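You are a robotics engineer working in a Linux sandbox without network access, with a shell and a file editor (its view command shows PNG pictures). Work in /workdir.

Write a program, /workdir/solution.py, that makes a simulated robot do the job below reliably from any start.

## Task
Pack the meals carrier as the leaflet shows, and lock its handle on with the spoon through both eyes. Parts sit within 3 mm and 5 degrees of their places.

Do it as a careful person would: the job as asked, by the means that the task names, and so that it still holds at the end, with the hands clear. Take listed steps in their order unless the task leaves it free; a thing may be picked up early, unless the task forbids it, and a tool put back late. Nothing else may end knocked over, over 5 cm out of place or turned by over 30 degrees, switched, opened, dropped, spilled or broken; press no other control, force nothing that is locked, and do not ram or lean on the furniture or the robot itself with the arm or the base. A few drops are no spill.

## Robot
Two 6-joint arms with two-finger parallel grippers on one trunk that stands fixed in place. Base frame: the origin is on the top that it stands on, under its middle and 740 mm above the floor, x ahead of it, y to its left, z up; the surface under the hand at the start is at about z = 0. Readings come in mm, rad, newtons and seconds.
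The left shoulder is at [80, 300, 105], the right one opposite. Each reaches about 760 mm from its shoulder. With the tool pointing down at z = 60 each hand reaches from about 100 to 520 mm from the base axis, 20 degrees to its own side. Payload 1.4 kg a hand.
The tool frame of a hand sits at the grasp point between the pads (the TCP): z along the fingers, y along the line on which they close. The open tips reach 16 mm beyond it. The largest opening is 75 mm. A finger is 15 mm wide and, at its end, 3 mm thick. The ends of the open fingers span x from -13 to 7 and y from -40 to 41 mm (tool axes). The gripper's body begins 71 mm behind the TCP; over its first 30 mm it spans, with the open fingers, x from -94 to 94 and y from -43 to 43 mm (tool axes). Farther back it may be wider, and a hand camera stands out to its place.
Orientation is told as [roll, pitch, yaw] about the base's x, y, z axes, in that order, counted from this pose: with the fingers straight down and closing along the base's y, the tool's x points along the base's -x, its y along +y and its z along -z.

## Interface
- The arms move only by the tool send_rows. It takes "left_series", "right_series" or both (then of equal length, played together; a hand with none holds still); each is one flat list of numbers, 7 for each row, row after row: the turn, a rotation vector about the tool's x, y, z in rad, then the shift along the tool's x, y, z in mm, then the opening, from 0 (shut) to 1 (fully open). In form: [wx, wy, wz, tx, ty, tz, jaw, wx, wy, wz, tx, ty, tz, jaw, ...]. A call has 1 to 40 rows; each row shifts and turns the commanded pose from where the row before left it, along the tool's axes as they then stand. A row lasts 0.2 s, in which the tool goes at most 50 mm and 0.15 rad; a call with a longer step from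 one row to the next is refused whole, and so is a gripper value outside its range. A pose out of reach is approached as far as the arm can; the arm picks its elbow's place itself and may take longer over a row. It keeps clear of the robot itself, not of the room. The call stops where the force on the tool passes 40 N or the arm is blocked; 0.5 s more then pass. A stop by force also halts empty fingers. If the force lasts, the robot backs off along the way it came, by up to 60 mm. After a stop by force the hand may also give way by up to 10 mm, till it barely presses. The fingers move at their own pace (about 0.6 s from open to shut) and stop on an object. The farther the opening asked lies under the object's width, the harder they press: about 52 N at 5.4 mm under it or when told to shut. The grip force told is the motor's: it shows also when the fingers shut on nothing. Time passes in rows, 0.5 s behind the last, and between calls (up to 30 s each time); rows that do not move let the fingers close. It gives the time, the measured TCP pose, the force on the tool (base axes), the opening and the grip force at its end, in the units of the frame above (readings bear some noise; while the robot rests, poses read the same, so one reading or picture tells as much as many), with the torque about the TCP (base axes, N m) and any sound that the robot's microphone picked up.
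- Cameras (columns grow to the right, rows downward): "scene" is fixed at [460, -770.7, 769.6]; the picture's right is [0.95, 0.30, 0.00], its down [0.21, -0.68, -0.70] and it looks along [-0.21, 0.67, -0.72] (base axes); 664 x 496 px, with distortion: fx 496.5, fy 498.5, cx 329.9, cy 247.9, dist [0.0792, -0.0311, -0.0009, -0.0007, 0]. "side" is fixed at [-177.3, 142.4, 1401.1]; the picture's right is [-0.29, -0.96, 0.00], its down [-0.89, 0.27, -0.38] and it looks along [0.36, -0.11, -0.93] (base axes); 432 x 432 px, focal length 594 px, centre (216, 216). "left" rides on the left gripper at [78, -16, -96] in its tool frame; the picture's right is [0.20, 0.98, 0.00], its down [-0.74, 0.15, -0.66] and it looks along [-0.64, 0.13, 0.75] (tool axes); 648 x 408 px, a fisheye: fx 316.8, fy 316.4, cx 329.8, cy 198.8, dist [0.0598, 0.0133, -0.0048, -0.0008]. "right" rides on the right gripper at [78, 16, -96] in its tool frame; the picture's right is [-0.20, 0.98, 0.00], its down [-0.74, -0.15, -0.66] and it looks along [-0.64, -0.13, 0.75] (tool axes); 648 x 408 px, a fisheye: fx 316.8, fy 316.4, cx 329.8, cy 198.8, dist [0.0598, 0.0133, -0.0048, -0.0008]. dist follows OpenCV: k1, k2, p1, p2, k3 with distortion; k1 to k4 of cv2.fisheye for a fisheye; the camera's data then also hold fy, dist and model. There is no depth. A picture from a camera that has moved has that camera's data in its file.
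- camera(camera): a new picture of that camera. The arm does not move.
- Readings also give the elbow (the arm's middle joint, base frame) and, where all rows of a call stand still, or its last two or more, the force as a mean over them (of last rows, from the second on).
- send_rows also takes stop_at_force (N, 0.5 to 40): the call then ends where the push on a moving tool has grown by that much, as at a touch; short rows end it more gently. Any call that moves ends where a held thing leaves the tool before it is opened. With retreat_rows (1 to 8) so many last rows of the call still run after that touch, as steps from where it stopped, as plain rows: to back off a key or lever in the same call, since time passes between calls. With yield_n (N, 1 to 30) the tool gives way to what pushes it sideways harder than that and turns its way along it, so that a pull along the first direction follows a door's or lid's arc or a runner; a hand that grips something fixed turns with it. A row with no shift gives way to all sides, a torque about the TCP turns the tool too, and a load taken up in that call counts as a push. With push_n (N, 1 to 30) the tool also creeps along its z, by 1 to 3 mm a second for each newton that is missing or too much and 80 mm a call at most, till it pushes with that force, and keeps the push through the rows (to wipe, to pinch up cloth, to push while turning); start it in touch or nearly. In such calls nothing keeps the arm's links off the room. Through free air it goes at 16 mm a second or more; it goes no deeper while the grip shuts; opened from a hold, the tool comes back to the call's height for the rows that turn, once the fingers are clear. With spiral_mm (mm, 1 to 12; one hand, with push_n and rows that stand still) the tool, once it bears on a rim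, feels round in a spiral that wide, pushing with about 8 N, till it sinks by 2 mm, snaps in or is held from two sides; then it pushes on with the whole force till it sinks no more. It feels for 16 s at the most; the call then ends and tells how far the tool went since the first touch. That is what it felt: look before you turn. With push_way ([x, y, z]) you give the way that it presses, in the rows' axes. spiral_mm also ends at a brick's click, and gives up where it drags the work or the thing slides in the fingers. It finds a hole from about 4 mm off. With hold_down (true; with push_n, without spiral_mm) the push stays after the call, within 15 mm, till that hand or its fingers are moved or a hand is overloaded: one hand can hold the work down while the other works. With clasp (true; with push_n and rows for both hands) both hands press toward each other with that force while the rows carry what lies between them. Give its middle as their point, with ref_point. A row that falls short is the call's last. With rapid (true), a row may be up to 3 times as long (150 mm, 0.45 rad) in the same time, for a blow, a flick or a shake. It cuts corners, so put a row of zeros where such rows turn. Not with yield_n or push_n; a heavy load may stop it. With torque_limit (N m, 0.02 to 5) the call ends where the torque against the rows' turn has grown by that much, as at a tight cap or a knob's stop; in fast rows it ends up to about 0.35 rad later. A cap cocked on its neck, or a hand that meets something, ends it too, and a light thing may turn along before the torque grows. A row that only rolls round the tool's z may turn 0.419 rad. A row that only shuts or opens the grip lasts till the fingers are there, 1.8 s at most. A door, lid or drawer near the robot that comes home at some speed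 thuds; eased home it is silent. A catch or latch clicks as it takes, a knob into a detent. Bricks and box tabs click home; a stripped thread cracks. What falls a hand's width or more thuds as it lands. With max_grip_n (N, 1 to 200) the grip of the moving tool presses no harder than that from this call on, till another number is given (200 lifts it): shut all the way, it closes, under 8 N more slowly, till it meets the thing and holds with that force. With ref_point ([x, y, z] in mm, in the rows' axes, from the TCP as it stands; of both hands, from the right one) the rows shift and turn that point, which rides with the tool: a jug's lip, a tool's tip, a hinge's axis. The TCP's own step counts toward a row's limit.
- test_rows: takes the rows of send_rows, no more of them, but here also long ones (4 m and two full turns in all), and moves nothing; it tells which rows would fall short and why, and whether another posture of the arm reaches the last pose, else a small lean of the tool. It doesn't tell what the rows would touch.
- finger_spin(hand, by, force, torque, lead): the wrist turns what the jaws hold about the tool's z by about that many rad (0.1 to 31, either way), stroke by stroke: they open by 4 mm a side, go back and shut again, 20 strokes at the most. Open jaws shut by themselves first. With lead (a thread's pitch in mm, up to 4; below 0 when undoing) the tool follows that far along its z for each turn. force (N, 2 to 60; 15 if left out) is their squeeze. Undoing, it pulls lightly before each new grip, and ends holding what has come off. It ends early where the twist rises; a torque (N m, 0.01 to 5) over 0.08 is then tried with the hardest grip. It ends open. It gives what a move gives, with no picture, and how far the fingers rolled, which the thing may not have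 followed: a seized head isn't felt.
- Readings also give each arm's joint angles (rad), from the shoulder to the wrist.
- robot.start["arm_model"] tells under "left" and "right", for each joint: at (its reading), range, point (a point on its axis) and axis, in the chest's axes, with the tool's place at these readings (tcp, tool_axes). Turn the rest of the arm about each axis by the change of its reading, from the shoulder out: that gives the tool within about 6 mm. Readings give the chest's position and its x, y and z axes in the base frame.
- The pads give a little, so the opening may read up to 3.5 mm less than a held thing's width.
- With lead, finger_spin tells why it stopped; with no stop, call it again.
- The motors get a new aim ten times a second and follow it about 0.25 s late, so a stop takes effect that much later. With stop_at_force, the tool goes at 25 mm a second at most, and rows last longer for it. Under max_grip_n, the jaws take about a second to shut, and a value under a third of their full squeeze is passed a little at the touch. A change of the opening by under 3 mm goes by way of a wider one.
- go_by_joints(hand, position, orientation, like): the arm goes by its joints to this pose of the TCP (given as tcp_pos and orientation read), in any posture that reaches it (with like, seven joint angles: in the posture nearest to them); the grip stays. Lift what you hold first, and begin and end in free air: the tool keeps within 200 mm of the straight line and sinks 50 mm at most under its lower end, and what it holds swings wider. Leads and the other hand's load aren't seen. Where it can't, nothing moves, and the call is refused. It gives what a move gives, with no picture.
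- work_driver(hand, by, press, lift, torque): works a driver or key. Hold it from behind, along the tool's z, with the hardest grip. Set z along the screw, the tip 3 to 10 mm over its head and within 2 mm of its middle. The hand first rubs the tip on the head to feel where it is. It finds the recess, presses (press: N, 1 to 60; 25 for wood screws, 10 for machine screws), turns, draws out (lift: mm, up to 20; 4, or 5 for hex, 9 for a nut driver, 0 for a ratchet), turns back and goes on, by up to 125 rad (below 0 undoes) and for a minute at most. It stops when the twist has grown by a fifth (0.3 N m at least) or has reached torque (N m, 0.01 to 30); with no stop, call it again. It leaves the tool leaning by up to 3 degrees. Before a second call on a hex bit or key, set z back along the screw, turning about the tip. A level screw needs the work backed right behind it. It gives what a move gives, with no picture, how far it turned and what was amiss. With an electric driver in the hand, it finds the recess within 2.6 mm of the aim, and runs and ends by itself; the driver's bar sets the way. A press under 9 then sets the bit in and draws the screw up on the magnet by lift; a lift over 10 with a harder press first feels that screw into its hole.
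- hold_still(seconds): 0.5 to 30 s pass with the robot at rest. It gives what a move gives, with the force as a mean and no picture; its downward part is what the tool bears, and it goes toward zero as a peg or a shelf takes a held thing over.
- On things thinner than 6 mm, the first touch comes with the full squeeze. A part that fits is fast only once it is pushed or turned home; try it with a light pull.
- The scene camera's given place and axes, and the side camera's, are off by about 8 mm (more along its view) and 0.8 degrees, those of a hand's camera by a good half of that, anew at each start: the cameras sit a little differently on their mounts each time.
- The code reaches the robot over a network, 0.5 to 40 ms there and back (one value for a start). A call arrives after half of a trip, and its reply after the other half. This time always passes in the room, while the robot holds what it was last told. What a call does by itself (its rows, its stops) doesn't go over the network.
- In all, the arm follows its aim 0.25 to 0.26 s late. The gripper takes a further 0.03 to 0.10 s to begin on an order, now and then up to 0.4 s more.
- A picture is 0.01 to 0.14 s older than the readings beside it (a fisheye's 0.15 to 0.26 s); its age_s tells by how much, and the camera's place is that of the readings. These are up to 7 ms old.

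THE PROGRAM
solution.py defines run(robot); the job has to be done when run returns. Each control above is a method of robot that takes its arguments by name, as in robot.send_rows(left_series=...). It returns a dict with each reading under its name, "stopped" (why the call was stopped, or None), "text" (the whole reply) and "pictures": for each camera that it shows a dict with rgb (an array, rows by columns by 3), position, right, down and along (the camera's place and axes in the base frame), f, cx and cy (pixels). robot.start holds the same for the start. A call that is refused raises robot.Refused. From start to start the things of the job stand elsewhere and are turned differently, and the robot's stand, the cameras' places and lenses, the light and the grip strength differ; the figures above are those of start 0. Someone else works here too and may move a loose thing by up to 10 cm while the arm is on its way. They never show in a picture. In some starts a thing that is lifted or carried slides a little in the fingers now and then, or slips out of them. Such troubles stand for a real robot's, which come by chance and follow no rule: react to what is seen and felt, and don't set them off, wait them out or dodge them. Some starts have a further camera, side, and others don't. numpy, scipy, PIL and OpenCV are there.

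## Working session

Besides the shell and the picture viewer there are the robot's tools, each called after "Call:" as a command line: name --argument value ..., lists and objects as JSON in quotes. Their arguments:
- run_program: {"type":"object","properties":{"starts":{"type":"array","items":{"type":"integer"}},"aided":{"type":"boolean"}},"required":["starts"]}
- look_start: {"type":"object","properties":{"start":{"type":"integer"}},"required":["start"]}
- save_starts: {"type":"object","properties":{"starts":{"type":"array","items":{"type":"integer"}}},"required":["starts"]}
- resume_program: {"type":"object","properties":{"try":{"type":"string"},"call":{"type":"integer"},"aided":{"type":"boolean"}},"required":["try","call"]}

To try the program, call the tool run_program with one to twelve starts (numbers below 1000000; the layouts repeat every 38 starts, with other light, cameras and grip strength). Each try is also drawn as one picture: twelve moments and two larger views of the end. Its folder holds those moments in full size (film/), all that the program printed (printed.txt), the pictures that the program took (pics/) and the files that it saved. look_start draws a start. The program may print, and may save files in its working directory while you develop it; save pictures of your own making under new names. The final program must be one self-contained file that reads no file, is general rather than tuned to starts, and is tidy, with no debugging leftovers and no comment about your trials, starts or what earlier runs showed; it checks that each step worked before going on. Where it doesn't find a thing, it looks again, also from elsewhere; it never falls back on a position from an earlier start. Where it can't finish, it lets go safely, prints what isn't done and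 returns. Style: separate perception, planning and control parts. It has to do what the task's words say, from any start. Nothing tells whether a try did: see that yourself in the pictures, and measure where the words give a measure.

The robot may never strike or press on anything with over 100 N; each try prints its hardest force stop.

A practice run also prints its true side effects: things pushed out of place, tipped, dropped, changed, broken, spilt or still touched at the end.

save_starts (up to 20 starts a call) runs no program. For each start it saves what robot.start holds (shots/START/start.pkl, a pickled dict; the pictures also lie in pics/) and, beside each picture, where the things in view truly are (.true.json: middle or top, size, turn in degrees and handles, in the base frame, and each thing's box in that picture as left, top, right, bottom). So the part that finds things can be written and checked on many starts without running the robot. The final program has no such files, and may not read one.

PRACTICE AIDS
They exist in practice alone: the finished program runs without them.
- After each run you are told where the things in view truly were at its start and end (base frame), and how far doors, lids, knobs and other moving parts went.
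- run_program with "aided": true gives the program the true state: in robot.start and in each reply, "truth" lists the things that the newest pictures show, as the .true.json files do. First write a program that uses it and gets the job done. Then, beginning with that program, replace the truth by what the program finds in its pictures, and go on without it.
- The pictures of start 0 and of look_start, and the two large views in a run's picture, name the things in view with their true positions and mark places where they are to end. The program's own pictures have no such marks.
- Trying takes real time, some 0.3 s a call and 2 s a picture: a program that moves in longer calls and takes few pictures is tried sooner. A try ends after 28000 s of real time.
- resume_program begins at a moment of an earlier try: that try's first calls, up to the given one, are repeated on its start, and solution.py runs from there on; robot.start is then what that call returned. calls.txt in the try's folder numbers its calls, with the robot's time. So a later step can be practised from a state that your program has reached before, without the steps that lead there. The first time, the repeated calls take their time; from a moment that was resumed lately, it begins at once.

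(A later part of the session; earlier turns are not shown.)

```bash
cd /workdir && cat src/50_planner.py src/52_grasps.py
```

```text
# =============================================================================
# Planning: free space and paths
# =============================================================================

HOME = np.array([0, -0.3, 1.3, 1.3, np.pi / 2, 0])
TRAVEL_MARGIN = 18.0
OUT_OF_RANGE = 40.0
LEAST_JOINT_MARGIN = 0.02


class Setback(Exception):
    """A step did not work out."""


class NoPath(Setback):
    """An arm has no free path to a posture."""


def ball_gaps(these, those):
    """For each of these balls, the gap to the nearest of those."""
    return (cdist(these[:, :3], those[:, :3]) - those[:, 3]).min(1) - these[:, 3]


class Space:
    """The room that one arm and its load have to move in, with the fingers as they are or at the given openings."""

    def __init__(self, belief, hand, openings=()):
        self.belief, self.hand, self.load = belief, hand, belief.held_by(hand)
        self.openings = {hand: openings or [belief.gap[hand]], OTHER[hand]: [belief.gap[OTHER[hand]]]}
        things = [(name, SHAPES[name], belief.pose(name)) for name in belief.things if name != self.load]
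        things += [("mast", MAST, pose())] + [("foot", ARM_FOOT, shift(*arm_base(arm)[:2])) for arm in HANDS]
        self.obstacles = [(name, shape, inverse(T)) for name, shape, T in things]
        self.footprints = np.array([shape.footprint(T) for _, shape, T in things])
        self.others = np.vstack(self.balls(belief.joints[OTHER[hand]], OTHER[hand]))
        self.floor = (STRAP_TOP if "frame" in belief.missing else 50) + belief.room.slop  # of free travel

    def balls(self, q, hand):
        links = self.belief.links(hand, q)
        return finger_balls(links[-1], self.openings[hand]), palm_balls(hand, links[-1]), link_balls(links)

    def keep_off(self, postures):
        """Also stay clear of the other arm in these postures, and of its load."""
        other, load = OTHER[self.hand], self.belief.held_by(OTHER[self.hand])
        for q in postures:
            self.others = np.vstack([self.others, *self.balls(q, other), self._load_balls(q, other, load)])

    def _load_balls(self, q, hand, load):
        if load is None:
            return np.zeros((0, 4))
        points = SHAPES[load].points[::2]
        balls = np.c_[points, np.full(len(points), 3.0)]
        return moved_balls(self.belief.links(hand, q)[-1] @ self.belief.local[load], np.vstack([balls, (0, 0, 3, 3)]))

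    def gaps(self, q, touching=None):
        """The gap to each bound and obstacle. At close work the load is left out, and the fingers may be touching."""
        fingers, palm, links = self.balls(q, self.hand)
        hand = np.vstack([fingers, palm, self._load_balls(q, self.hand, self.load if touching is None else None)])
        balls, room = np.vstack([hand, links[4:]]), self.belief.room
        x, y, _, radius = balls.T
        height = (hand[:, 2] - hand[:, 3]).min()
        bounds = [height - self.floor if touching is None else 3 * (height - 2),
                  (y - radius).min() - room.right, room.left - (y + radius).max(), room.far - (x + radius).max()]
        gaps = np.full(len(self.obstacles) + 2, OUT_OF_RANGE)
        gaps[-2:] = ball_gaps(balls, self.others).min() - 28, ball_gaps(hand, links[:12]).min() - 5
        near = cdist(self.footprints[:, :2], balls[:, :2]) - radius < self.footprints[:, 2:] + OUT_OF_RANGE
        for k in np.flatnonzero(near.any(1)):
            name, shape, to_shape = self.obstacles[k]
            near[k, :len(fingers)] &= name not in (touching or ())
            gaps[k] = (shape.distance(apply(to_shape, balls[near[k], :3])) - radius[near[k]]).min(initial=OUT_OF_RANGE)
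        return np.concatenate([bounds, gaps - room.slop])

    def roomy(self, q):
        return joint_margin(q) > 0.08 and self.gaps(q).min() > TRAVEL_MARGIN

    def plumb(self, q):
        """Which way is up, in the tool's axes."""
        return self.belief.links(self.hand, q)[-1][2, :3]

    def levelled(self, q, plumb):
        """For a hand with a load, the nearest posture with this plumb line."""
        if self.load is None:
            return q
        tool = self.belief.links(self.hand, q)[-1]
        lean = tool[:3, :3] @ unit(plumb)
        level = rot(unit(np.cross(lean, UP)) * np.arccos(min(lean[2], 1))) @ tool[:3, :3]
        return self.belief.joints_for(self.hand, pose(level, tool[:3, 3]))

    def way_up(self):
        """Postures that take the gripper's body straight up to the height of free travel, the wrist kept as it is."""
        postures = [self.belief.joints[self.hand]]
        while self.gaps(postures[-1])[0] < TRAVEL_MARGIN and postures[-1][2] > 0.6 and len(postures) < 40:
            body = apply(tool_pose(self.hand, postures[-1]), (-20, 0, -90))
            rates = (adjoint(pose(p=-body)) @ joint_twists(self.hand, postures[-1]))[:3, :3]
            postures.append(postures[-1] + np.r_[np.linalg.solve(rates, 8 * UP), 0, 0, 0])
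        return postures

    def _stretch(self, a, b, free):
        """The free part of the direct way between two postures, and whether that is all of it."""
        postures, first, last = [], self.plumb(a), self.plumb(b)
        for t in np.linspace(0, 1, int(np.max(np.abs(b - a) / (0.04, 0.04, 0.05, 0.08, 0.08, 0.1))) + 2)[1:]:
            q = self.levelled(a + t * (b - a), first + t * (last - first))
            if not free(q):
                return postures, False
            postures.append(q)
        return postures, True

    def _grow(self, tree, target, free):
        """Grow a list of branches toward a posture: the one that comes nearest, and whether it gets there."""
        branch = min(tree, key=lambda branch: np.abs(branch[-1] - target) @ (3, 3, 3, 1, 1, 1))
        postures, whole = self._stretch(branch[-1], target, free)
        if whole or len(postures) > 2:
            branch = branch + [target if whole else postures[2 * len(postures) // 3 - 1]]
            tree.append(branch)
        return branch, whole

    def path(self, goal):
        """Closely spaced postures from the present one to the goal, by two random trees if need be."""
        start = self.belief.joints[self.hand]
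        ends = [(q, self.gaps(q)) for q in (start, goal)]
        least = min(0.03, joint_margin(start) - 0.005)

        def free(q):
            # Near the ends an obstacle may be as close as it is there.
            margins = np.min([gaps - 1.5 + 40 * np.abs(q - end).max() for end, gaps in ends], 0) if q is not None else 0
            return joint_margin(q) > least and (self.gaps(q) > np.minimum(margins, TRAVEL_MARGIN)).all()

        trees = ([[start]], [[goal]])
        for count in range(2500):
            way = -1 if count % 2 else 1
            if count % 4 < 2:
                via = self._via(start, goal, min(1.0, 0.15 + count / 80)) if count else goal
            else:
                end = trees[::way][0][RNG.integers(len(trees[::way][0]))][-1]
                via = self._via(end, end, 0.6)
            if not count or free(via):
                branch, _ = self._grow(trees[::way][0], via, free)
                other, met = self._grow(trees[::way][1], branch[-1], free)
                if met:
                    return self._shortened((branch[:-1] + other[::-1])[::way], free)
        raise NoPath(f"no free path for the {self.hand} arm")

    def _via(self, start, goal, spread):
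        """A random posture between two others, mostly higher than they are."""
        q = start + RNG.uniform(0.5 - spread / 2, 0.5 + spread / 2) * (goal - start)
        q = q + spread * RNG.normal(size=6) * (0.35, 0.3, 0.3, 0.2, 0.2, 0.7)
        if self.load is None:
            q[1:5] += RNG.uniform(0, spread) * (HOME - q)[1:5]
            return q
        raised = shift(z=RNG.uniform(0, 150 * spread)) @ self.belief.links(self.hand, q)[-1]
        q = self.belief.joints_for(self.hand, raised)
        return None if q is None else self.levelled(q, self.plumb(goal))

    def _shortened(self, corners, free):
        postures, k = [], 0
        while k < len(corners) - 1:
            for far in range(len(corners) - 1, k, -1):
                allowed = free if far > k + 1 else lambda q: q is not None
                stretch, whole = self._stretch(corners[k], corners[far], allowed)
                if whole:
                    break
            else:
                raise NoPath(f"no free path for the {self.hand} arm")
            postures, k = postures + stretch, far
        return postures[:-1] + [corners[-1]]

    def way_cost(self, tools, touching, worst=np.inf):
        """How awkward it is to go straight through these tool poses; infinite if it can't be done."""
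        between = (T for a, b in zip(tools, tools[1:]) for T in straight(a, b, 26)[:-1])
        cramp = tight = 0.0
        for batch in (tools, between):
            postures = []
            for tool in batch:
                q = self.belief.joints_for(self.hand, tool)
                margin = joint_margin(q)
                if margin < LEAST_JOINT_MARGIN:
                    return np.inf
                strain = 0.2 * q[5] ** 2 + 4 * max(0, q[1] - 0.6)
                cramp = max(cramp, np.interp(margin, (0, 0.06, 0.2), (7, 1.4, 0)) + strain)
                postures.append(q)
            for q in postures[::-1]:
                gap = self.gaps(q, touching).min() if cramp + tight < worst else 0
                if gap < 0.5:
                    return np.inf
                tight = max(tight, np.interp(gap, (0, 4, 12, 22), (7, 2.7, 0.8, 0)))
        end = self.belief.joints_for(self.hand, tools[-1])
        stale = sum(np.exp(-np.sum((q - end) ** 2) / 0.05) for hand, q in self.belief.tried if hand == self.hand)
        return cramp + tight + stale

    def best_way(self, ways, grip, touching, least=np.inf):
        """Of several ways for a part, each a list of its poses, the least awkward one and its cost."""
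        best = None
        for extra, way in ways:
            cost = extra + self.way_cost([T @ grip for T in way], touching, least - extra)
            if cost < least:
                best, least = way, cost
        return best, least


# =============================================================================
# Planning: where to look from
# =============================================================================

# A camera's range of elevation over what it watches, and how far it may bear off from looking across the frame.
Vantage = namedtuple("Vantage", "elevation bearing")
ASLANT, ABOVE, BESIDE = Vantage((0.3, 1.25), np.pi / 2), Vantage((0.9, 1.45), np.pi / 2), Vantage((-0.02, 0.12), 0.65)


def coverage(belief, hand, picture, places):
    """How well a hand's camera would show a thing at each place of a grid."""
    eye = belief.pose(hand + " camera")[:3, 3]
    whole = np.clip(2.5 * cv2.blur(table_in_view(belief, hand, picture, places), (5, 5)) - 1.5, 0, 1) ** 2
    distance = np.linalg.norm(places - eye, axis=-1)
    return whole * np.minimum(2, eye[2] / distance * (510 / distance) ** 3)


def lookout(space, picture, places, covered):
    """A free posture from which a hand's camera adds most to the cover of the places within reach."""
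    reach = np.min([np.linalg.norm(places - arm_base(hand), axis=-1) for hand in HANDS], 0)
    weights = np.interp(reach, (450, 650), (1, 0.05))
    best, least = HOME, np.inf
    for count in range(1100):
        q, spread = (HOME, 1.0) if count < 800 else (best, 0.2)
        q = q + spread * RNG.uniform(-1, 1, 6) * (1.2, 0.7, 0.7, 0.3, 1.1, 2.0)
        if abs(q[4] - np.pi / 2) < 1.15 and space.roomy(q):
            cover = coverage(space.belief.imagine(**{space.hand: q}), space.hand, picture, places)
            lack = np.sum(weights / (0.4 + covered + cover))
            if lack < least:
                best, least = q, lack
    return best


def viewpoints(space, point, vantage, count=80):
    """Random free postures from which a hand's camera has a point in the clear part of its picture."""
    belief, hand, found = space.belief, space.hand, []
    across = yaw_of(belief.pose("frame")) + np.pi / 2
    for _ in range(12000):
        bearing = across + np.pi * RNG.integers(2) + RNG.uniform(-1, 1) * vantage.bearing
        back = rot_z(bearing) @ rot_y(-RNG.uniform(*vantage.elevation))
        axes = back @ rot_y(-np.pi / 2) @ rot_z(RNG.uniform(0, 2 * np.pi))
        camera = pose(axes @ rot_y(RNG.uniform(-0.6, 0.6)) @ rot_x(-RNG.uniform(0.1, 0.35)),
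                      point + back[:, 0] * RNG.uniform(135, 300))
        q = belief.joints_for(hand, camera @ inverse(belief.local[hand + " camera"]))
        if space.roomy(q) and abs(q[4] - np.pi / 2) < 1.1:
            found.append(q)
        if len(found) == count:
            break
    return found


def sharpness(belief, hand, picture, names, point):
    """The information that a hand camera's picture would give on how things lie to each other at a point."""
    covariance = 0.2**2 * np.eye(3)
    for name in names:
        T = belief.pose(name)
        seen_pose = inverse(belief.pose(hand + " camera")) @ T
        points, tangents = visible_edges(belief, hand, picture, name, seen_pose)
        information = np.diag(np.array([4, 4, 4, 0.02, 0.02, 0.02]) ** -2.0)
        if len(points) > LEAST_POINTS + 4:
            across = Outline(picture, seen_pose, points, tangents).across
            information += across.T @ across * 12 / (len(points) + 60)
        lever = T[:3, :3] @ adjoint(pose(p=-apply(inverse(T), point)))[:3]
        covariance += lever @ np.linalg.solve(information, lever.T)
    return np.linalg.inv(covariance)


def plan_station(belief, space, picture, names, point, vantage=ASLANT):
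    """A posture that a free hand can get to now, for a second view of how things will lie at a point."""
    scene, hand = space.belief, space.hand
    first_view = sharpness(scene, OTHER[hand], picture, names, point)

    def blur(q):
        information = 0.3 * first_view + sharpness(scene.imagine(**{hand: q}), hand, picture, names, point)
        return np.trace(np.linalg.inv(information)) * (1 + 0.15 * np.abs(q - belief.joints[hand]).max())

    for choice in (vantage, ASLANT):
        for q in sorted(viewpoints(space, point, choice), key=blur)[:4]:
            with contextlib.suppress(NoPath):
                Space(belief, hand).path(q)
                return q
    return belief.joints[hand]
# =============================================================================
# Planning: how each part is gripped, and its way into the frame
# =============================================================================

# grip: the tool's pose in the part's axes; width: of what the pads hold; opening: while they come down on it.
Grasp = namedtuple("Grasp", "grip width opening cost")
Pick = namedtuple("Pick", "hand grasp way cost")
Transfer = namedtuple("Transfer", "pick delivery cost")
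# Coming from start, a point of the moving thing has to be within the tolerance at pose before it goes on to beyond.
Gate = namedtuple("Gate", "start pose beyond point tolerance")
PAD_MIDDLE = np.array([-3.0, 0.0, 6.0])
CARRY_HEIGHT = 78.0
PRESS = 1.5  # how far a part is sent beyond what it is to stand on
SEAT_HEIGHT = {"rice tin": 5.0, "dal tin": 47.0, "curry tin": 89.0, "empty tin": 131.0, "cup": 136.0,
               "lid": 173.0, "handle": 197.0, "spoon": (EYE_BOTTOM + EYE_TOP - SPOON_BOTTOM - SPOON_TOP) / 2}
STANDS_ON = {"dal tin": "rice tin", "curry tin": "dal tin", "empty tin": "curry tin",
             "cup": "empty tin", "lid": "empty tin"}
LANDMARKS = {**{name: [below] for name, below in STANDS_ON.items()},
             "rice tin": [], "handle": ["lid"], "spoon": ["lid", "handle"]}
SPOON_PLAY = (EYE_TOP - EYE_BOTTOM - SPOON_TOP + SPOON_BOTTOM) / 2
SPOON_SEAT = 19.0  # how far the spoon's middle stays from the carrier's axis
SPOON_RUN_ON = 0.7  # how far the trailing arm takes it on while it is let go


def grip_pose(x, y, tip_height, heading, lean, bank):
    """A tool pose that leans forward along its heading and banks to its side."""
    upright = rot_y(-lean) @ FINGERS_DOWN
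    height = tip_height + 16 * np.cos(lean) + 7 * abs(np.sin(lean)) + (upright @ PAD_MIDDLE)[2]
    return pose(rot_z(heading) @ rot_x(bank) @ upright, (x, y, height)) @ shift(*-PAD_MIDDLE)


def grasp_family(spots, width, opening, leans=range(4, 53, 8), banks=(0,), lean_cost=4.0, bank_cost=1.0, cost=0.0):
    angles = np.radians(list(itertools.product(leans, banks)))
    family = [Grasp(grip_pose(*spot, lean, bank), width, opening,
                    cost + lean_cost * (lean - 0.33) ** 2 + bank_cost * bank**2)
              for spot in spots for lean, bank in angles]
    return sorted(family, key=lambda grasp: grasp.cost)


# Tins are pinched at the rim, the frame at an upright, the lid at its knob, the spoon at its bowl.
GRASPS = {
    **dict.fromkeys(TINS, grasp_family([(0, y, 28, 0) for y in (50.8, -50.8)], 3, 30)),
    "frame": (grasp_family([(58.6, 0, 186, a) for a in (np.pi / 2, -np.pi / 2)], 3, 34, range(-50, 81, 10),
                           lean_cost=0.5)
              + grasp_family([(58.6, 0, 186, a) for a in (0, np.pi)], 20, 50, range(0, 61, 10), lean_cost=0.5, cost=1)),
    "cup": grasp_family([(0, 0, 11, 0)], 47.6, 70),
    "lid": grasp_family([(0, 0, 10, 0)], 36, 60),
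    "handle": grasp_family([(0, 0, 39, np.pi / 2)], 16, 44, banks=range(-36, 37, 12)),
    "spoon": (grasp_family([(SPOON_BOWL, 0, 14, np.pi)], 29, 52, range(-12, 53, 8), banks=(-7, 0, 7), bank_cost=50)
              + grasp_family([(SPOON_BOWL, 0, 21.5, np.pi)], 29, 52, cost=1.2)),
}


def pinches(name, spots, closing, width, opening, cost=1.0):
    """Grasps from all around a closing line through each spot, but for those at which the hand would meet the part."""
    edges, grasps = SHAPES[name].fallen, []
    axes = np.roll(np.eye(3), "yzx".index(closing), 0)
    flips = (0, np.pi) if np.array(spots)[:, :2].any() else (0,)
    for spot, flip, roll in itertools.product(spots, flips, np.radians(range(0, 360, 10))):
        grip = pose(axes @ rot_z(flip) @ rot_y(roll), spot) @ shift(*-PAD_MIDDLE)
        points = apply(inverse(grip), edges[:, :3])
        points[:, 1] = np.abs(points[:, 1])
        distances = [FINGER.distance(points - (0, gap / 2, 0)) for gap in (width + 20, opening)]
        if (np.min([*distances, RAIL.distance(points) - 5], 0) > np.abs(edges[:, 6])).all():
            grasps.append(Grasp(grip, width, opening, cost))
    return grasps


# Further grasps for a part that leans or lies.
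FALLEN_GRASPS = {
    **dict.fromkeys(TINS, pinches("empty tin", [(0, 50.8, 39)], "y", 3, 30)),
    "frame": pinches("frame", [(58.6, 0, 115), (58.6, 0, 155)], "x", 3, 34),
    "cup": pinches("cup", [(0, 0, 6), (0, 0, 13.5)], "y", 44.5, 70),
    "lid": pinches("lid", [(0, 0, 23)], "y", 36, 60),
    "handle": (pinches("handle", [(0, y, 52) for y in (-10, 10)], "x", 16, 44)
               + pinches("handle", [(48, 0, 1.5)], "y", 32, 56)
               + pinches("handle", [(40, y, 1.5) for y in (-8, 8)], "z", 3, 26, cost=2)),
}


def turns(name):
    """The turns about its axis that leave a part as it is."""
    return [pose(rot_z(a)) for a in np.arange(0, 2 * np.pi - 0.01, SHAPES[name].symmetry or np.radians(10))]


def lifted(T, grip, height):
    """A pose so far above another. From a part that leans, the hand goes up and back along the plane of its pads."""
    _, closing, along = (T @ grip)[:3, :3].T
    return pose(p=height * unit(UP - (closing[2] * closing + 0.7 * along) * (tilt_of(T) > LEVEL))) @ T


def table_ways(name, place, grip):
    """Ways down to a place on the table. Neither finger should come to lie under a part that leans."""
    heights = ((0, CARRY_HEIGHT), (0.7, 48)) if name == "frame" else ((0, CARRY_HEIGHT),)
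    slopes = [(abs((place @ turn @ grip)[2, 1]) * (tilt_of(place) > LEVEL), turn) for turn in turns(name)]
    options = [(8 * slope**2, turn) for slope, turn in slopes if SHAPES[name].symmetry or slope < 0.3]
    if name == "spoon":
        options += [(30 * askew**2, pose(rot_z(askew), (SPOON_BOWL, 0, 0)) @ shift(-SPOON_BOWL))
                    for askew in (-0.12, 0.12, -0.24, 0.24, -0.36, 0.36)]
    return [(cost + extra, [lifted(place @ turn, grip, height), place @ turn])
            for cost, turn in options for extra, height in heights]


def seat_of(belief, name):
    """A part's seat in the frame's axes: midway between the axis and the middle of the tin that bears it."""
    below = STANDS_ON.get(name)
    middle = belief.local[below][:2, 3] / 2 if belief.parent.get(below) == "frame" else (0, 0)
    return shift(SPOON_SEAT, 0, SEAT_HEIGHT[name]) if name == "spoon" else shift(*middle, SEAT_HEIGHT[name])


def way_in(name, frame, end, grip):
    """The way to a pose in the frame: the spoon along the eyes, tins between the uprights, the rest from above."""
    if name == "spoon":
        stops = [end @ shift(STRAP_OUTSIDE + 20 - SPOON_TIP - abs(end[0, 3]))]
    elif name in TINS:
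        above = shift(z=max(34, CARRY_HEIGHT - end[2, 3])) @ end
        stops = [shift(y=100 * np.sign((end @ grip)[1, 3])) @ above, above]
    else:
        stops = [shift(z=max(16, STRAP_TOP + 16 - end[2, 3])) @ end]
    return [frame @ T for T in stops + [end]]


def delivery_ways(belief, name, grip, place):
    """Ways to a place on the table, or to the part's seat if there is no place."""
    if place is not None:
        return table_ways(name, place, grip)
    frame, seat = belief.pose("frame"), seat_of(belief, name)
    ends = [turn @ seat for turn in turns("frame")] if name == "spoon" else [seat @ turn for turn in turns(name)]
    return [(0, way_in(name, frame, end, grip)) for end in ends]


def gate_before(end, way, before, tolerance, past=0.0, point=(0, 0, 0), run_up=14):
    """A gate so far before the end of a straight way, which goes on so far past the end, or with None stops there."""
    start, at, beyond = (None if far is None else pose(p=way * far) @ end for far in (-before - run_up, -before, past))
    return Gate(start, at, beyond, np.array(point, float), np.array(tolerance))


def regate(gate, blocks):
    """Where a level way was blocked in spite of the pictures, it is tried higher and lower in turn."""
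    way = unit((gate.pose - gate.start)[:3, 3])
    lift = shift(z=(0, 1.5, -1.5, 3, -3)[blocks % 5] * (1 - abs(way[2])))
    return gate._replace(start=lift @ gate.start, pose=lift @ gate.pose, beyond=lift @ gate.beyond)


def gate_error(gate, T):
    """How far a pose is from meeting a gate, as a share of what may be."""
    way, miss = unit((gate.pose - gate.start)[:3, 3]), apply(T, gate.point) - apply(gate.pose, gate.point)
    DEV.gate(miss, gap_between(T, gate.pose)[1])  # DEV
    return max(np.linalg.norm((miss - miss @ way * way) / gate.tolerance), abs(miss @ way) / 3,
               gap_between(T, gate.pose)[1] / (0.02 + 0.01 * gate.tolerance.min()))


def passages(name, stops, base):
    """The gates on a part's way to the table or into the frame, in groups that one viewpoint can watch."""
    end = stops[-1]
    if base is None:
        return [[gate_before(end, -UP, 8, 3.0, PRESS)]]
    if name == "spoon":
        way, tip, eye = -end[:3, 0], (SPOON_TIP, 0, SPOON_TOP), (2.4, 2.4, 1.2)
        near, far = (x + 3.5 - SPOON_TIP - SPOON_SEAT for x in (STRAP_OUTSIDE, -STRAP_INSIDE))
        return [[gate_before(end, way, near, eye, 17 - near, tip, 21)],
                [gate_before(end, way, far, eye, 17 - far, tip, 21),
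                 gate_before(end, way, 7, 4.0, -SPOON_RUN_ON, tip, far - 24)]]
    if name in TINS:
        between = gate_before(stops[1], unit((stops[1] - stops[0])[:3, 3]), 36, (2.5, 2.5, 5))
        return [[between, gate_before(end, -UP, 8, 2.0, PRESS)]]
    over_straps = STRAP_TOP + 3 - end[2, 3]
    passing = {"cup": [], "lid": [gate_before(end, -UP, over_straps, 2.2, -21)],
               "handle": [gate_before(end, -UP, over_straps, (1.0, 2.0, 1.0), -11)]}[name]
    seating = gate_before(end, -UP, 7 if name == "lid" else 4, 2.2, PRESS, run_up=7 if name == "handle" else 14)
    return [passing + [seating]]


def seat_error(belief, name):
    """How far a part is from its seat, and the cup also from the middle of its tin, as a share of what may be."""
    T = belief.relation("frame", name)[0]
    middles = [(SPOON_SEAT * np.sign(T[0, 0]), 0) if name == "spoon" else (0, 0)]
    middles += [belief.local["empty tin"][:2, 3]] if name == "cup" else []
    aside = np.linalg.norm(apply(T, SPOON_TOP * UP * (name == "spoon"))[:2] - np.array(middles), axis=1).max()
    turn = wrap(yaw_of(T), np.pi) if SHAPES[name].symmetry else 0
    most_rise, most_tilt = {"spoon": (8, 0.5), "cup": (2.8, 0.085), "handle": (2.8, 0.085)}.get(name, (2.8, 0.055))
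    return max(aside / 3, abs(T[2, 3] - SEAT_HEIGHT[name]) / most_rise, tilt_of(T) / most_tilt, abs(turn) / 0.085)


def plan_picks(belief, name):
    """The best way to a part for each hand and grasp that can take it, the least awkward first."""
    picks = []
    for hand, grasp in itertools.product(HANDS, GRASPS[name] + (FALLEN_GRASPS[name] if name in belief.askew else [])):
        space = Space(belief.imagine(**{OTHER[hand]: HOME}), hand, (grasp.width, opening_for(belief, name, grasp)))
        if belief.parent[name] == "frame":
            ends = [belief.local[name] @ turn for turn in turns(name)]
            ways = [(0, way_in(name, belief.pose("frame"), end, grasp.grip)) for end in ends]
        else:
            ways = table_ways(name, belief.pose(name), grasp.grip)
        way, cost = space.best_way(ways, grasp.grip, [name])
        if way:
            wrist_sag = sag(hand, belief.joints_for(hand, way[-1] @ grasp.grip), name, inverse(grasp.grip))[3:]
            picks.append(Pick(hand, grasp, way, cost + grasp.cost + 150 * max(0, np.linalg.norm(wrist_sag) - 0.06)))
    return sorted(picks, key=lambda pick: pick.cost)


def leeway(name):
    """By how much the fingers open to let go of a part. Inside its tin the cup leaves little room."""
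    return 9 if name == "cup" else 18


def opening_for(belief, name, grasp):
    return grasp.width + leeway(name) if belief.parent[name] == "frame" else grasp.opening


def after_pick(belief, name, pick):
    """The space of the hand that has lifted a part."""
    q = belief.joints_for(pick.hand, pick.way[0] @ pick.grasp.grip)
    scene = belief.imagine(**{pick.hand: q, OTHER[pick.hand]: HOME})
    scene = scene.with_thing(name, inverse(pick.grasp.grip), pick.hand)
    return Space(scene, pick.hand, (pick.grasp.width, pick.grasp.width + leeway(name)))


def plan_transfer(belief, name, place=None, picks=None, worst=np.inf):
    """The pick and the delivery that best bring a part to a place on the table, or else to its seat."""
    best = Transfer(None, None, np.inf)
    for pick in plan_picks(belief, name) if picks is None else picks:
        if pick.cost < worst:
            ways = delivery_ways(belief, name, pick.grasp.grip, place)
            way, cost = after_pick(belief, name, pick).best_way(ways, pick.grasp.grip, [], worst - pick.cost)
            if way:
                best = Transfer(pick, way, pick.cost + cost)
                worst = best.cost
    return best


def plan_whole_transfer(belief, name, place):
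    """As plan_transfer, but also making sure of a path between the pick and the delivery."""
    picks = plan_picks(belief, name)
    for _ in range(5):
        pick, delivery, _ = transfer = plan_transfer(belief, name, place, picks)
        if pick is None:
            break
        try:
            after_pick(belief, name, pick).path(belief.joints_for(pick.hand, delivery[0] @ pick.grasp.grip))
            return transfer
        except Setback:
            tool = pick.way[-1] @ pick.grasp.grip
            picks = [other for other in picks
                     if other.hand != pick.hand or gap_between(other.way[-1] @ other.grasp.grip, tool)[1] > 0.3]
    raise Setback(f"no hand can bring the {name} to its place")


def plan_delivery(belief, name, place):
    """The best way, and its cost, for a part as it now sits in the fingers."""
    hand, grip = belief.parent[name], inverse(belief.local[name])
    space = Space(belief.imagine(**{OTHER[hand]: HOME}), hand, (belief.gap[hand], belief.gap[hand] + leeway(name)))
    return space.best_way(delivery_ways(belief, name, grip, place), grip, [])
```

```bash
cd /workdir && cat src/54_layout.py src/60_control.py
```

```text
# =============================================================================
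# Planning: where the frame should stand, and what has to make room for it
# =============================================================================

MOVE_COST = 1.2  # of one more pick and set-down, against the awkwardness of a way
EASY = 4.5
# Let go at the lesser tilts, a part tips onto its foot; at the others it has to be taken up once more.
TILT_COSTS = {0.3: 4, 0.6: 5, 0.85: 7, 1.57: 14, 1.85: 15}
ELBOW_ROOM = 16.0
SHARED_REACH = np.array([(180, -200), (481, 301)])  # corners of where both hands can work
Site = namedtuple("Site", "place blockers crowding rank")


def table_gaps(belief, name, places):
    """For each other thing, the gap that a part would leave to it at each of these places."""
    distances = {"robot": cdist(places[:, :2], [(0, 0)] + [arm_base(hand)[:2] for hand in HANDS]).min(1) - 70}
    for other in belief.things:
        if other != name and belief.parent[other] is None:
            to_other = inverse(belief.pose(other))
            distances[other] = np.min([SHAPES[other].distance(apply(to_other, places + z * UP)) for z in (3, 7, 25)], 0)
    return {other: distance - SHAPES[name].radius for other, distance in distances.items()}


def is_free(belief, name, place):
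    shadow = apply(place, np.vstack([SHAPES[name].points[::3], (0, 0, 0)])) * (1, 1, 0)
    return np.min(list(table_gaps(belief, name, shadow).values())) + SHAPES[name].radius > ELBOW_ROOM / 2


def spread_out(places, costs, apart):
    """Indices of the cheapest places that lie apart from each other."""
    chosen = []
    for k in np.argsort(costs)[:np.isfinite(costs).sum()]:
        if not chosen or np.linalg.norm(places[chosen] - places[k], axis=1).min() > apart:
            chosen.append(k)
    return chosen


def free_spots(belief, name, site=None):
    """Poses at which a part may stand for a while, near ones first, all clear of a site for the frame."""
    if name == "spoon":
        return [belief.pose("rest") @ turn for turn in turns("rest")]
    here = belief.pose(name)
    places = grid(np.array([(150, belief.room.right + 90), (531, belief.room.left - 90)]), 15).reshape(-1, 3)
    gaps = np.min(list(table_gaps(belief, name, places).values()), 0)
    costs = np.linalg.norm(places - here[:3, 3], axis=1) + 4 * np.maximum(0, 45 - gaps)
    if site is not None:
        gaps = np.minimum(gaps, np.linalg.norm(places - site[:3, 3], axis=1) - SHAPES[name].radius - 95)
    chosen = spread_out(places, np.where(gaps > ELBOW_ROOM, costs, np.inf), 55)
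    yaws = yaw_of(here) + np.radians([0, 30, -30, 60, -60, 90] if SHAPES[name].symmetry else [0])
    return [pose(rot_z(yaw), places[k]) for k in chosen[:14] for yaw in yaws]


def cheapest_spot(belief, name, picks, spots, worst=np.inf):
    """The least cost of a transfer to one of these spots, and that spot."""
    least, best = np.inf, belief.pose(name)
    for spot, detour in zip(spots, np.linspace(0, 0.7, len(spots))):
        cost = detour + plan_transfer(belief, name, spot, picks, min(least, worst) - detour).cost
        if cost < least:
            least, best = cost, spot
    return least, best


def leaning_spots(belief, name, spots):
    """The spots as they are, then groups of ever more tilted poses on some of them; each group with its cost."""
    yield 0.0, spots
    rolls, headings = (0, np.pi / 2) if SHAPES[name].symmetry else (0,), np.radians(range(0, 360, 40))
    for tilt, cost in TILT_COSTS.items() if name != "spoon" else ():
        poses = []
        for spot, roll, heading in itertools.product(spots[::1 + len(spots) // 8], rolls, headings):
            R = rot_z(heading) @ rot_y(tilt) @ rot_z(roll)
            points = SHAPES[name].fallen[:, :3] @ R.T
            poses.append(spot @ pose(R, -np.r_[points[:, :2].mean(0), points[:, 2].min()]))
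        yield cost, [T for T in poses if is_free(belief, name, T)]


def plan_righting(belief, name):
    """A pose on a free spot, as upright as can be, to which one transfer brings a part that is askew, or None."""
    picks, best, least = plan_picks(belief, name)[:40], None, np.inf
    for extra, spots in leaning_spots(belief, name, free_spots(belief, name, upright(belief.pose(name), 0))):
        cost, spot = cheapest_spot(belief, name, picks, spots, least - extra)
        if cost + extra < least:
            best, least = spot, cost + extra
    return best


def plan_parking(belief, name):
    """An easy way down to a free spot for a part that is in the fingers, as upright as can be, or None."""
    best, least = None, np.inf
    for extra, spots in leaning_spots(belief, name, free_spots(belief, name)):
        for spot, detour in zip(spots, np.linspace(extra, extra + 0.7, len(spots))):
            way, cost = plan_delivery(belief, name, spot) if detour < least else (None, np.inf)
            if cost + detour < least:
                best, least = way, cost + detour
    return best


def plan_stopover(belief, name, place=None):
    """Where to put a part down on its way, None if one transfer does better, and the cost of it all."""
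    picks = plan_picks(belief, name)
    best, least = None, plan_transfer(belief, name, place, picks).cost
    if least > EASY and name != "spoon" and belief.parent[name] is None:
        for spot in free_spots(belief, name):
            cost = MOVE_COST + plan_transfer(belief, name, spot, picks).cost
            if cost < least - 1:
                cost += plan_transfer(belief.with_thing(name, spot), name, place).cost
                if cost < least:
                    best, least = spot, cost
                if least < EASY:
                    break
    return best, least


def plan_clearing(belief, site, blockers):
    """The moves, each a name and a pose, that bring the frame to a site; their costs; and the scene after them."""
    moves, costs = [], []
    for name in blockers:
        cost, spot = cheapest_spot(belief, name, plan_picks(belief, name), free_spots(belief, name, site))
        moves, costs, belief = moves + [(name, spot)], costs + [cost], belief.with_thing(name, spot)
    stopover, cost = plan_stopover(belief, "frame", site)
    moves += [("frame", place) for place in (stopover, site) if place is not None]
    return moves, costs + [cost], belief.with_thing("frame", site)


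def packing_costs(belief):
    """How awkward each part is to pack with the frame where it stands."""
    for name in PACKING_ORDER:
        yield min(20.0, plan_stopover(belief, name)[1])
        belief = belief.with_thing(name, seat_of(belief, name), "frame")


def frame_sites(belief):
    """Poses for the frame at which the handle and the spoon can be fitted, the most promising first."""
    bare = belief.imagine()
    for name in PARTS[:-2]:
        bare.forget(name)
    picks = {name: plan_picks(bare, name) for name in ("spoon", "handle")}
    places = grid(SHARED_REACH, 10).reshape(-1, 3)
    gaps = table_gaps(belief, "frame", places)
    crowding = np.zeros(len(places))
    for name, gap in gaps.items():
        removal = 1.5 * MOVE_COST if name in PACKING_ORDER[:-1] else np.inf
        crowding += np.where(gap > ELBOW_ROOM, 1.5 * np.maximum(0, 1 - gap / 60) ** 2, removal)
    sites = []
    for k in spread_out(places, crowding, 38) if picks["spoon"] else []:
        reach, options = places[k] - arm_base(picks["spoon"][0].hand), []
        for turn in (-0.4, -0.15, 0.1, 0.35, 0.7):
            site = pose(rot_z(np.arctan2(reach[1], reach[0]) + turn), places[k])
            scene = bare.with_thing("frame", site)
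            cost = plan_transfer(scene, "spoon", picks=picks["spoon"]).cost
            if cost < np.inf:
                options.append((cost + min(EASY, plan_transfer(scene, "handle", picks=picks["handle"]).cost), site))
        if options:
            cost, site = min(options, key=lambda option: option[0])
            blockers = [name for name, gap in gaps.items() if gap[k] <= ELBOW_ROOM]
            sites.append(Site(site, blockers, crowding[k], cost + crowding[k]))
    return sorted(sites, key=lambda site: site.rank)


def plan_layout(belief, reluctance):
    """The moves after which the frame stands, and is turned, so that the hands can do every step."""
    costs = list(packing_costs(belief))
    best, least = [], np.linalg.norm(costs) + sum(costs[-2:]) - reluctance * MOVE_COST
    DEV.site(least, [], costs)  # DEV
    for count, site in enumerate(frame_sites(belief)[:20]):
        if least < 4 + 1.2 * count or least < site.rank + 1.5:
            break
        moves, costs, scene = plan_clearing(belief, site.place, site.blockers)
        for cost in packing_costs(scene):
            costs.append(cost)
            if site.rank + np.linalg.norm(costs) > least:
                break
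        else:
            total = site.crowding + np.linalg.norm(costs) + sum(costs[-2:])
            DEV.site(total, moves, costs)  # DEV
            if total < least:
                best, least = moves, total
    return best
# =============================================================================
# Control: one arm
# =============================================================================

PACE, LADEN_PACE = 45.0, 28.0  # mm a row in free travel
ROWS_PER_CALL = 40
# Checked steps: their length, whether each miss trims the command, and by how much one may fall short.
# Where the hand or its load may touch, trimming would build up force.
Manner = namedtuple("Manner", "step steer shortfall")
BRISK, CREEP, PUSH, BACK = Manner(14, True, 8), Manner(7, True, 7), Manner(9.5, False, 4.2), Manner(14, False, 10)
FRICTION = 1e-3 * np.array([2.2, 3.8, 4.2, 3.6, 3.3, 3.2])  # rad by which a moving joint trails its aim
TRIM_LIMIT = 0.04
EMPTY_GAP = 0.7  # shut fingers that read less hold nothing


class Blocked(Setback):
    """Something is in the way of a hand or of its load."""


def read_arms(reply):
    """Joint angles and jaw opening of both arms. The angles are taken from the tool's pose, which reads finer."""
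    readings = {}
    for hand in HANDS:
        R = Rotation.from_euler("xyz", reply[hand + "_orientation"]).as_matrix() @ FINGERS_DOWN
        q = solve_joints(hand, pose(R, reply[hand + "_tcp_pos"]))
        told = np.delete(reply[hand + "_joint angles"], 2)
        readings[hand] = told if q is None or np.abs(q - told).max() > 0.05 else q, reply[hand + "_finger_gap"]
    return readings


class Arm:
    """Sends an arm along postures and keeps the belief up with its readings."""

    def __init__(self, robot, belief, hand):
        self.robot, self.belief, self.hand = robot, belief, hand
        self.bearing = False  # whether the part in the fingers hangs on the arm
        self.opening = FULL_GAP
        self.trail = []  # the postures by which the hand has come into a tight place
        self._start_over()

    def _start_over(self):
        self.posture = self.aim = self.belief.joints[self.hand]  # as last wanted, and as commanded for that
        self.command = tool_pose(self.hand, self.aim)  # where the rows sent so far have led
        self.trim, self.trimmed = np.zeros(6), 0  # what the joints were found to fall short by, and over how many steps
        self.anchored = False

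    @property
    def tool(self):
        return self.belief.pose(self.hand)

    @property
    def wanted(self):
        return self.belief.links(self.hand, self.posture)[-1]

    def _take(self, reply):
        self.belief.track(read_arms(reply))
        DEV.reply(self, reply)  # DEV
        trouble = reply["stopped"] or next((key for key in reply if "out of reach" in key), None)
        if trouble:
            self._start_over()
            raise Setback(f"the {self.hand} arm stopped: {trouble}")

    def _send(self, aims):
        series = []
        for self.aim in aims:
            step = inverse(self.command) @ tool_pose(self.hand, self.aim)
            # Rounded as the robot rounds them, so that the commanded pose stays known.
            turn, move = Rotation.from_matrix(step[:3, :3]).as_rotvec().round(4), step[:3, 3].round(1)
            self.command = self.command @ pose(rot(turn), move)
            series += [*turn.tolist(), *move.tolist(), self.opening / FULL_GAP]
        try:
            reply = self.robot.send_rows(**{self.hand + "_series": series})
        except self.robot.Refused as refusal:
            self._start_over()
            raise Setback(f"the {self.hand} arm refused a move: {refusal}") from refusal
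        self._take(reply)

    def anchor(self):
        """Rows are relative: set the commanded pose outright, where the hand is, if a stop has left it unknown."""
        if self.anchored:
            return
        aim = self._aim_for(self.posture)
        command = tool_pose(self.hand, aim)
        angles = Rotation.from_matrix(command[:3, :3] @ FINGERS_DOWN).as_euler("xyz")
        with contextlib.suppress(self.robot.Refused):
            reply = self.robot.go_by_joints(hand=self.hand, position=command[:3, 3].tolist(),
                                            orientation=angles.tolist(), like=np.insert(aim, 2, 0).tolist())
            self.aim, self.command, self.anchored = aim, command, True
            self._take(reply)

    def _sag(self, q):
        load = self.belief.held_by(self.hand)
        return sag(self.hand, q, load, self.belief.local[load]) if load and self.bearing else np.zeros(6)

    def _aim_for(self, q):
        return np.clip(q - self._sag(q) + self.trim, JOINT_LOW + 0.004, JOINT_HIGH - 0.004)

    def follow(self, postures, rest=2):
        """Travel through closely spaced postures, easing in and out."""
        self.trim, self.trimmed = np.zeros(6), 0
        aims = np.array([self.aim] + [self._aim_for(q) for q in postures])
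        tools = [tool_pose(self.hand, aim) for aim in aims]
        steps = np.array([gap_between(a, b) for a, b in zip(tools, tools[1:])])
        pace = LADEN_PACE if self.belief.held_by(self.hand) else PACE
        progress = np.r_[0, np.cumsum((steps / (pace, pace * 0.003)).max(1) + 1e-9)]
        for count in range(1, ROWS_PER_CALL - rest + 1):
            speeds = np.minimum(1, np.minimum(np.arange(count) + 1, count - np.arange(count)) / 3)
            if speeds.sum() >= progress[-1]:
                marks = np.cumsum(speeds) / speeds.sum() * progress[-1]
                self.posture = postures[-1]
                self._send([*np.transpose([np.interp(marks, progress, joint) for joint in aims.T]), *[aims[-1]] * rest])
                return
        self.follow(postures[:len(postures) // 2], 0)
        self.follow(postures[len(postures) // 2:], rest)

    def _posture_for(self, tool):
        q = self.belief.joints_for(self.hand, tool)
        if joint_margin(q) < -0.01:
            raise Setback(f"the {self.hand} arm can't reach that far")
        return q

    def advance(self, tool, point=(0, 0, 0), manner=BRISK):
        """Go straight to a true tool pose in short steps, checking where a point on the tool has got to."""
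        way = unit(apply(tool, point) - apply(self.wanted, point))
        for T in straight(self.wanted, tool, manner.step + 0.5):
            self.posture = q = self._posture_for(T)
            self._send([self._aim_for(q + np.clip(2 * (q - self.belief.joints[self.hand]), -FRICTION, FRICTION))] * 2)
            miss = apply(T, point) - apply(self.tool, point)
            DEV.step(self, miss, way, rotvec(T[:3, :3] @ self.tool[:3, :3].T), manner.step, manner.steer, self.trimmed)  # DEV
            if miss @ way > manner.shortfall + (0 if self.trimmed else 10):
                raise Blocked(f"something is in the way of the {self.hand} hand")
            if manner.steer:
                self.trimmed += 1
                change = max(0.4, 0.9 / self.trimmed) * (q - self.belief.joints[self.hand])
                self.trim = np.clip(self.trim + change, -TRIM_LIMIT, TRIM_LIMIT)

    def mark(self):
        self.trail.append(self.posture)

    def withdraw(self, marks=None):
        """Go back out along the trail, all the way or by so many marks."""
        for _ in self.trail[:marks]:
            self.advance(self.belief.links(self.hand, self.trail.pop())[-1])

    def bear(self, bearing):
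        """Take up the weight of the part in the fingers, or leave it to what the part stands on."""
        before, self.bearing, self.trimmed = self._sag(self.posture), bearing, 0
        self._send([self.aim + share * (before - self._sag(self.posture)) for share in (0.5, 1)])

    def set_opening(self, gap):
        self.opening = float(np.clip(gap, 0, FULL_GAP))
        self._send([self.aim] * 3)
        return self.belief.gap[self.hand]
```

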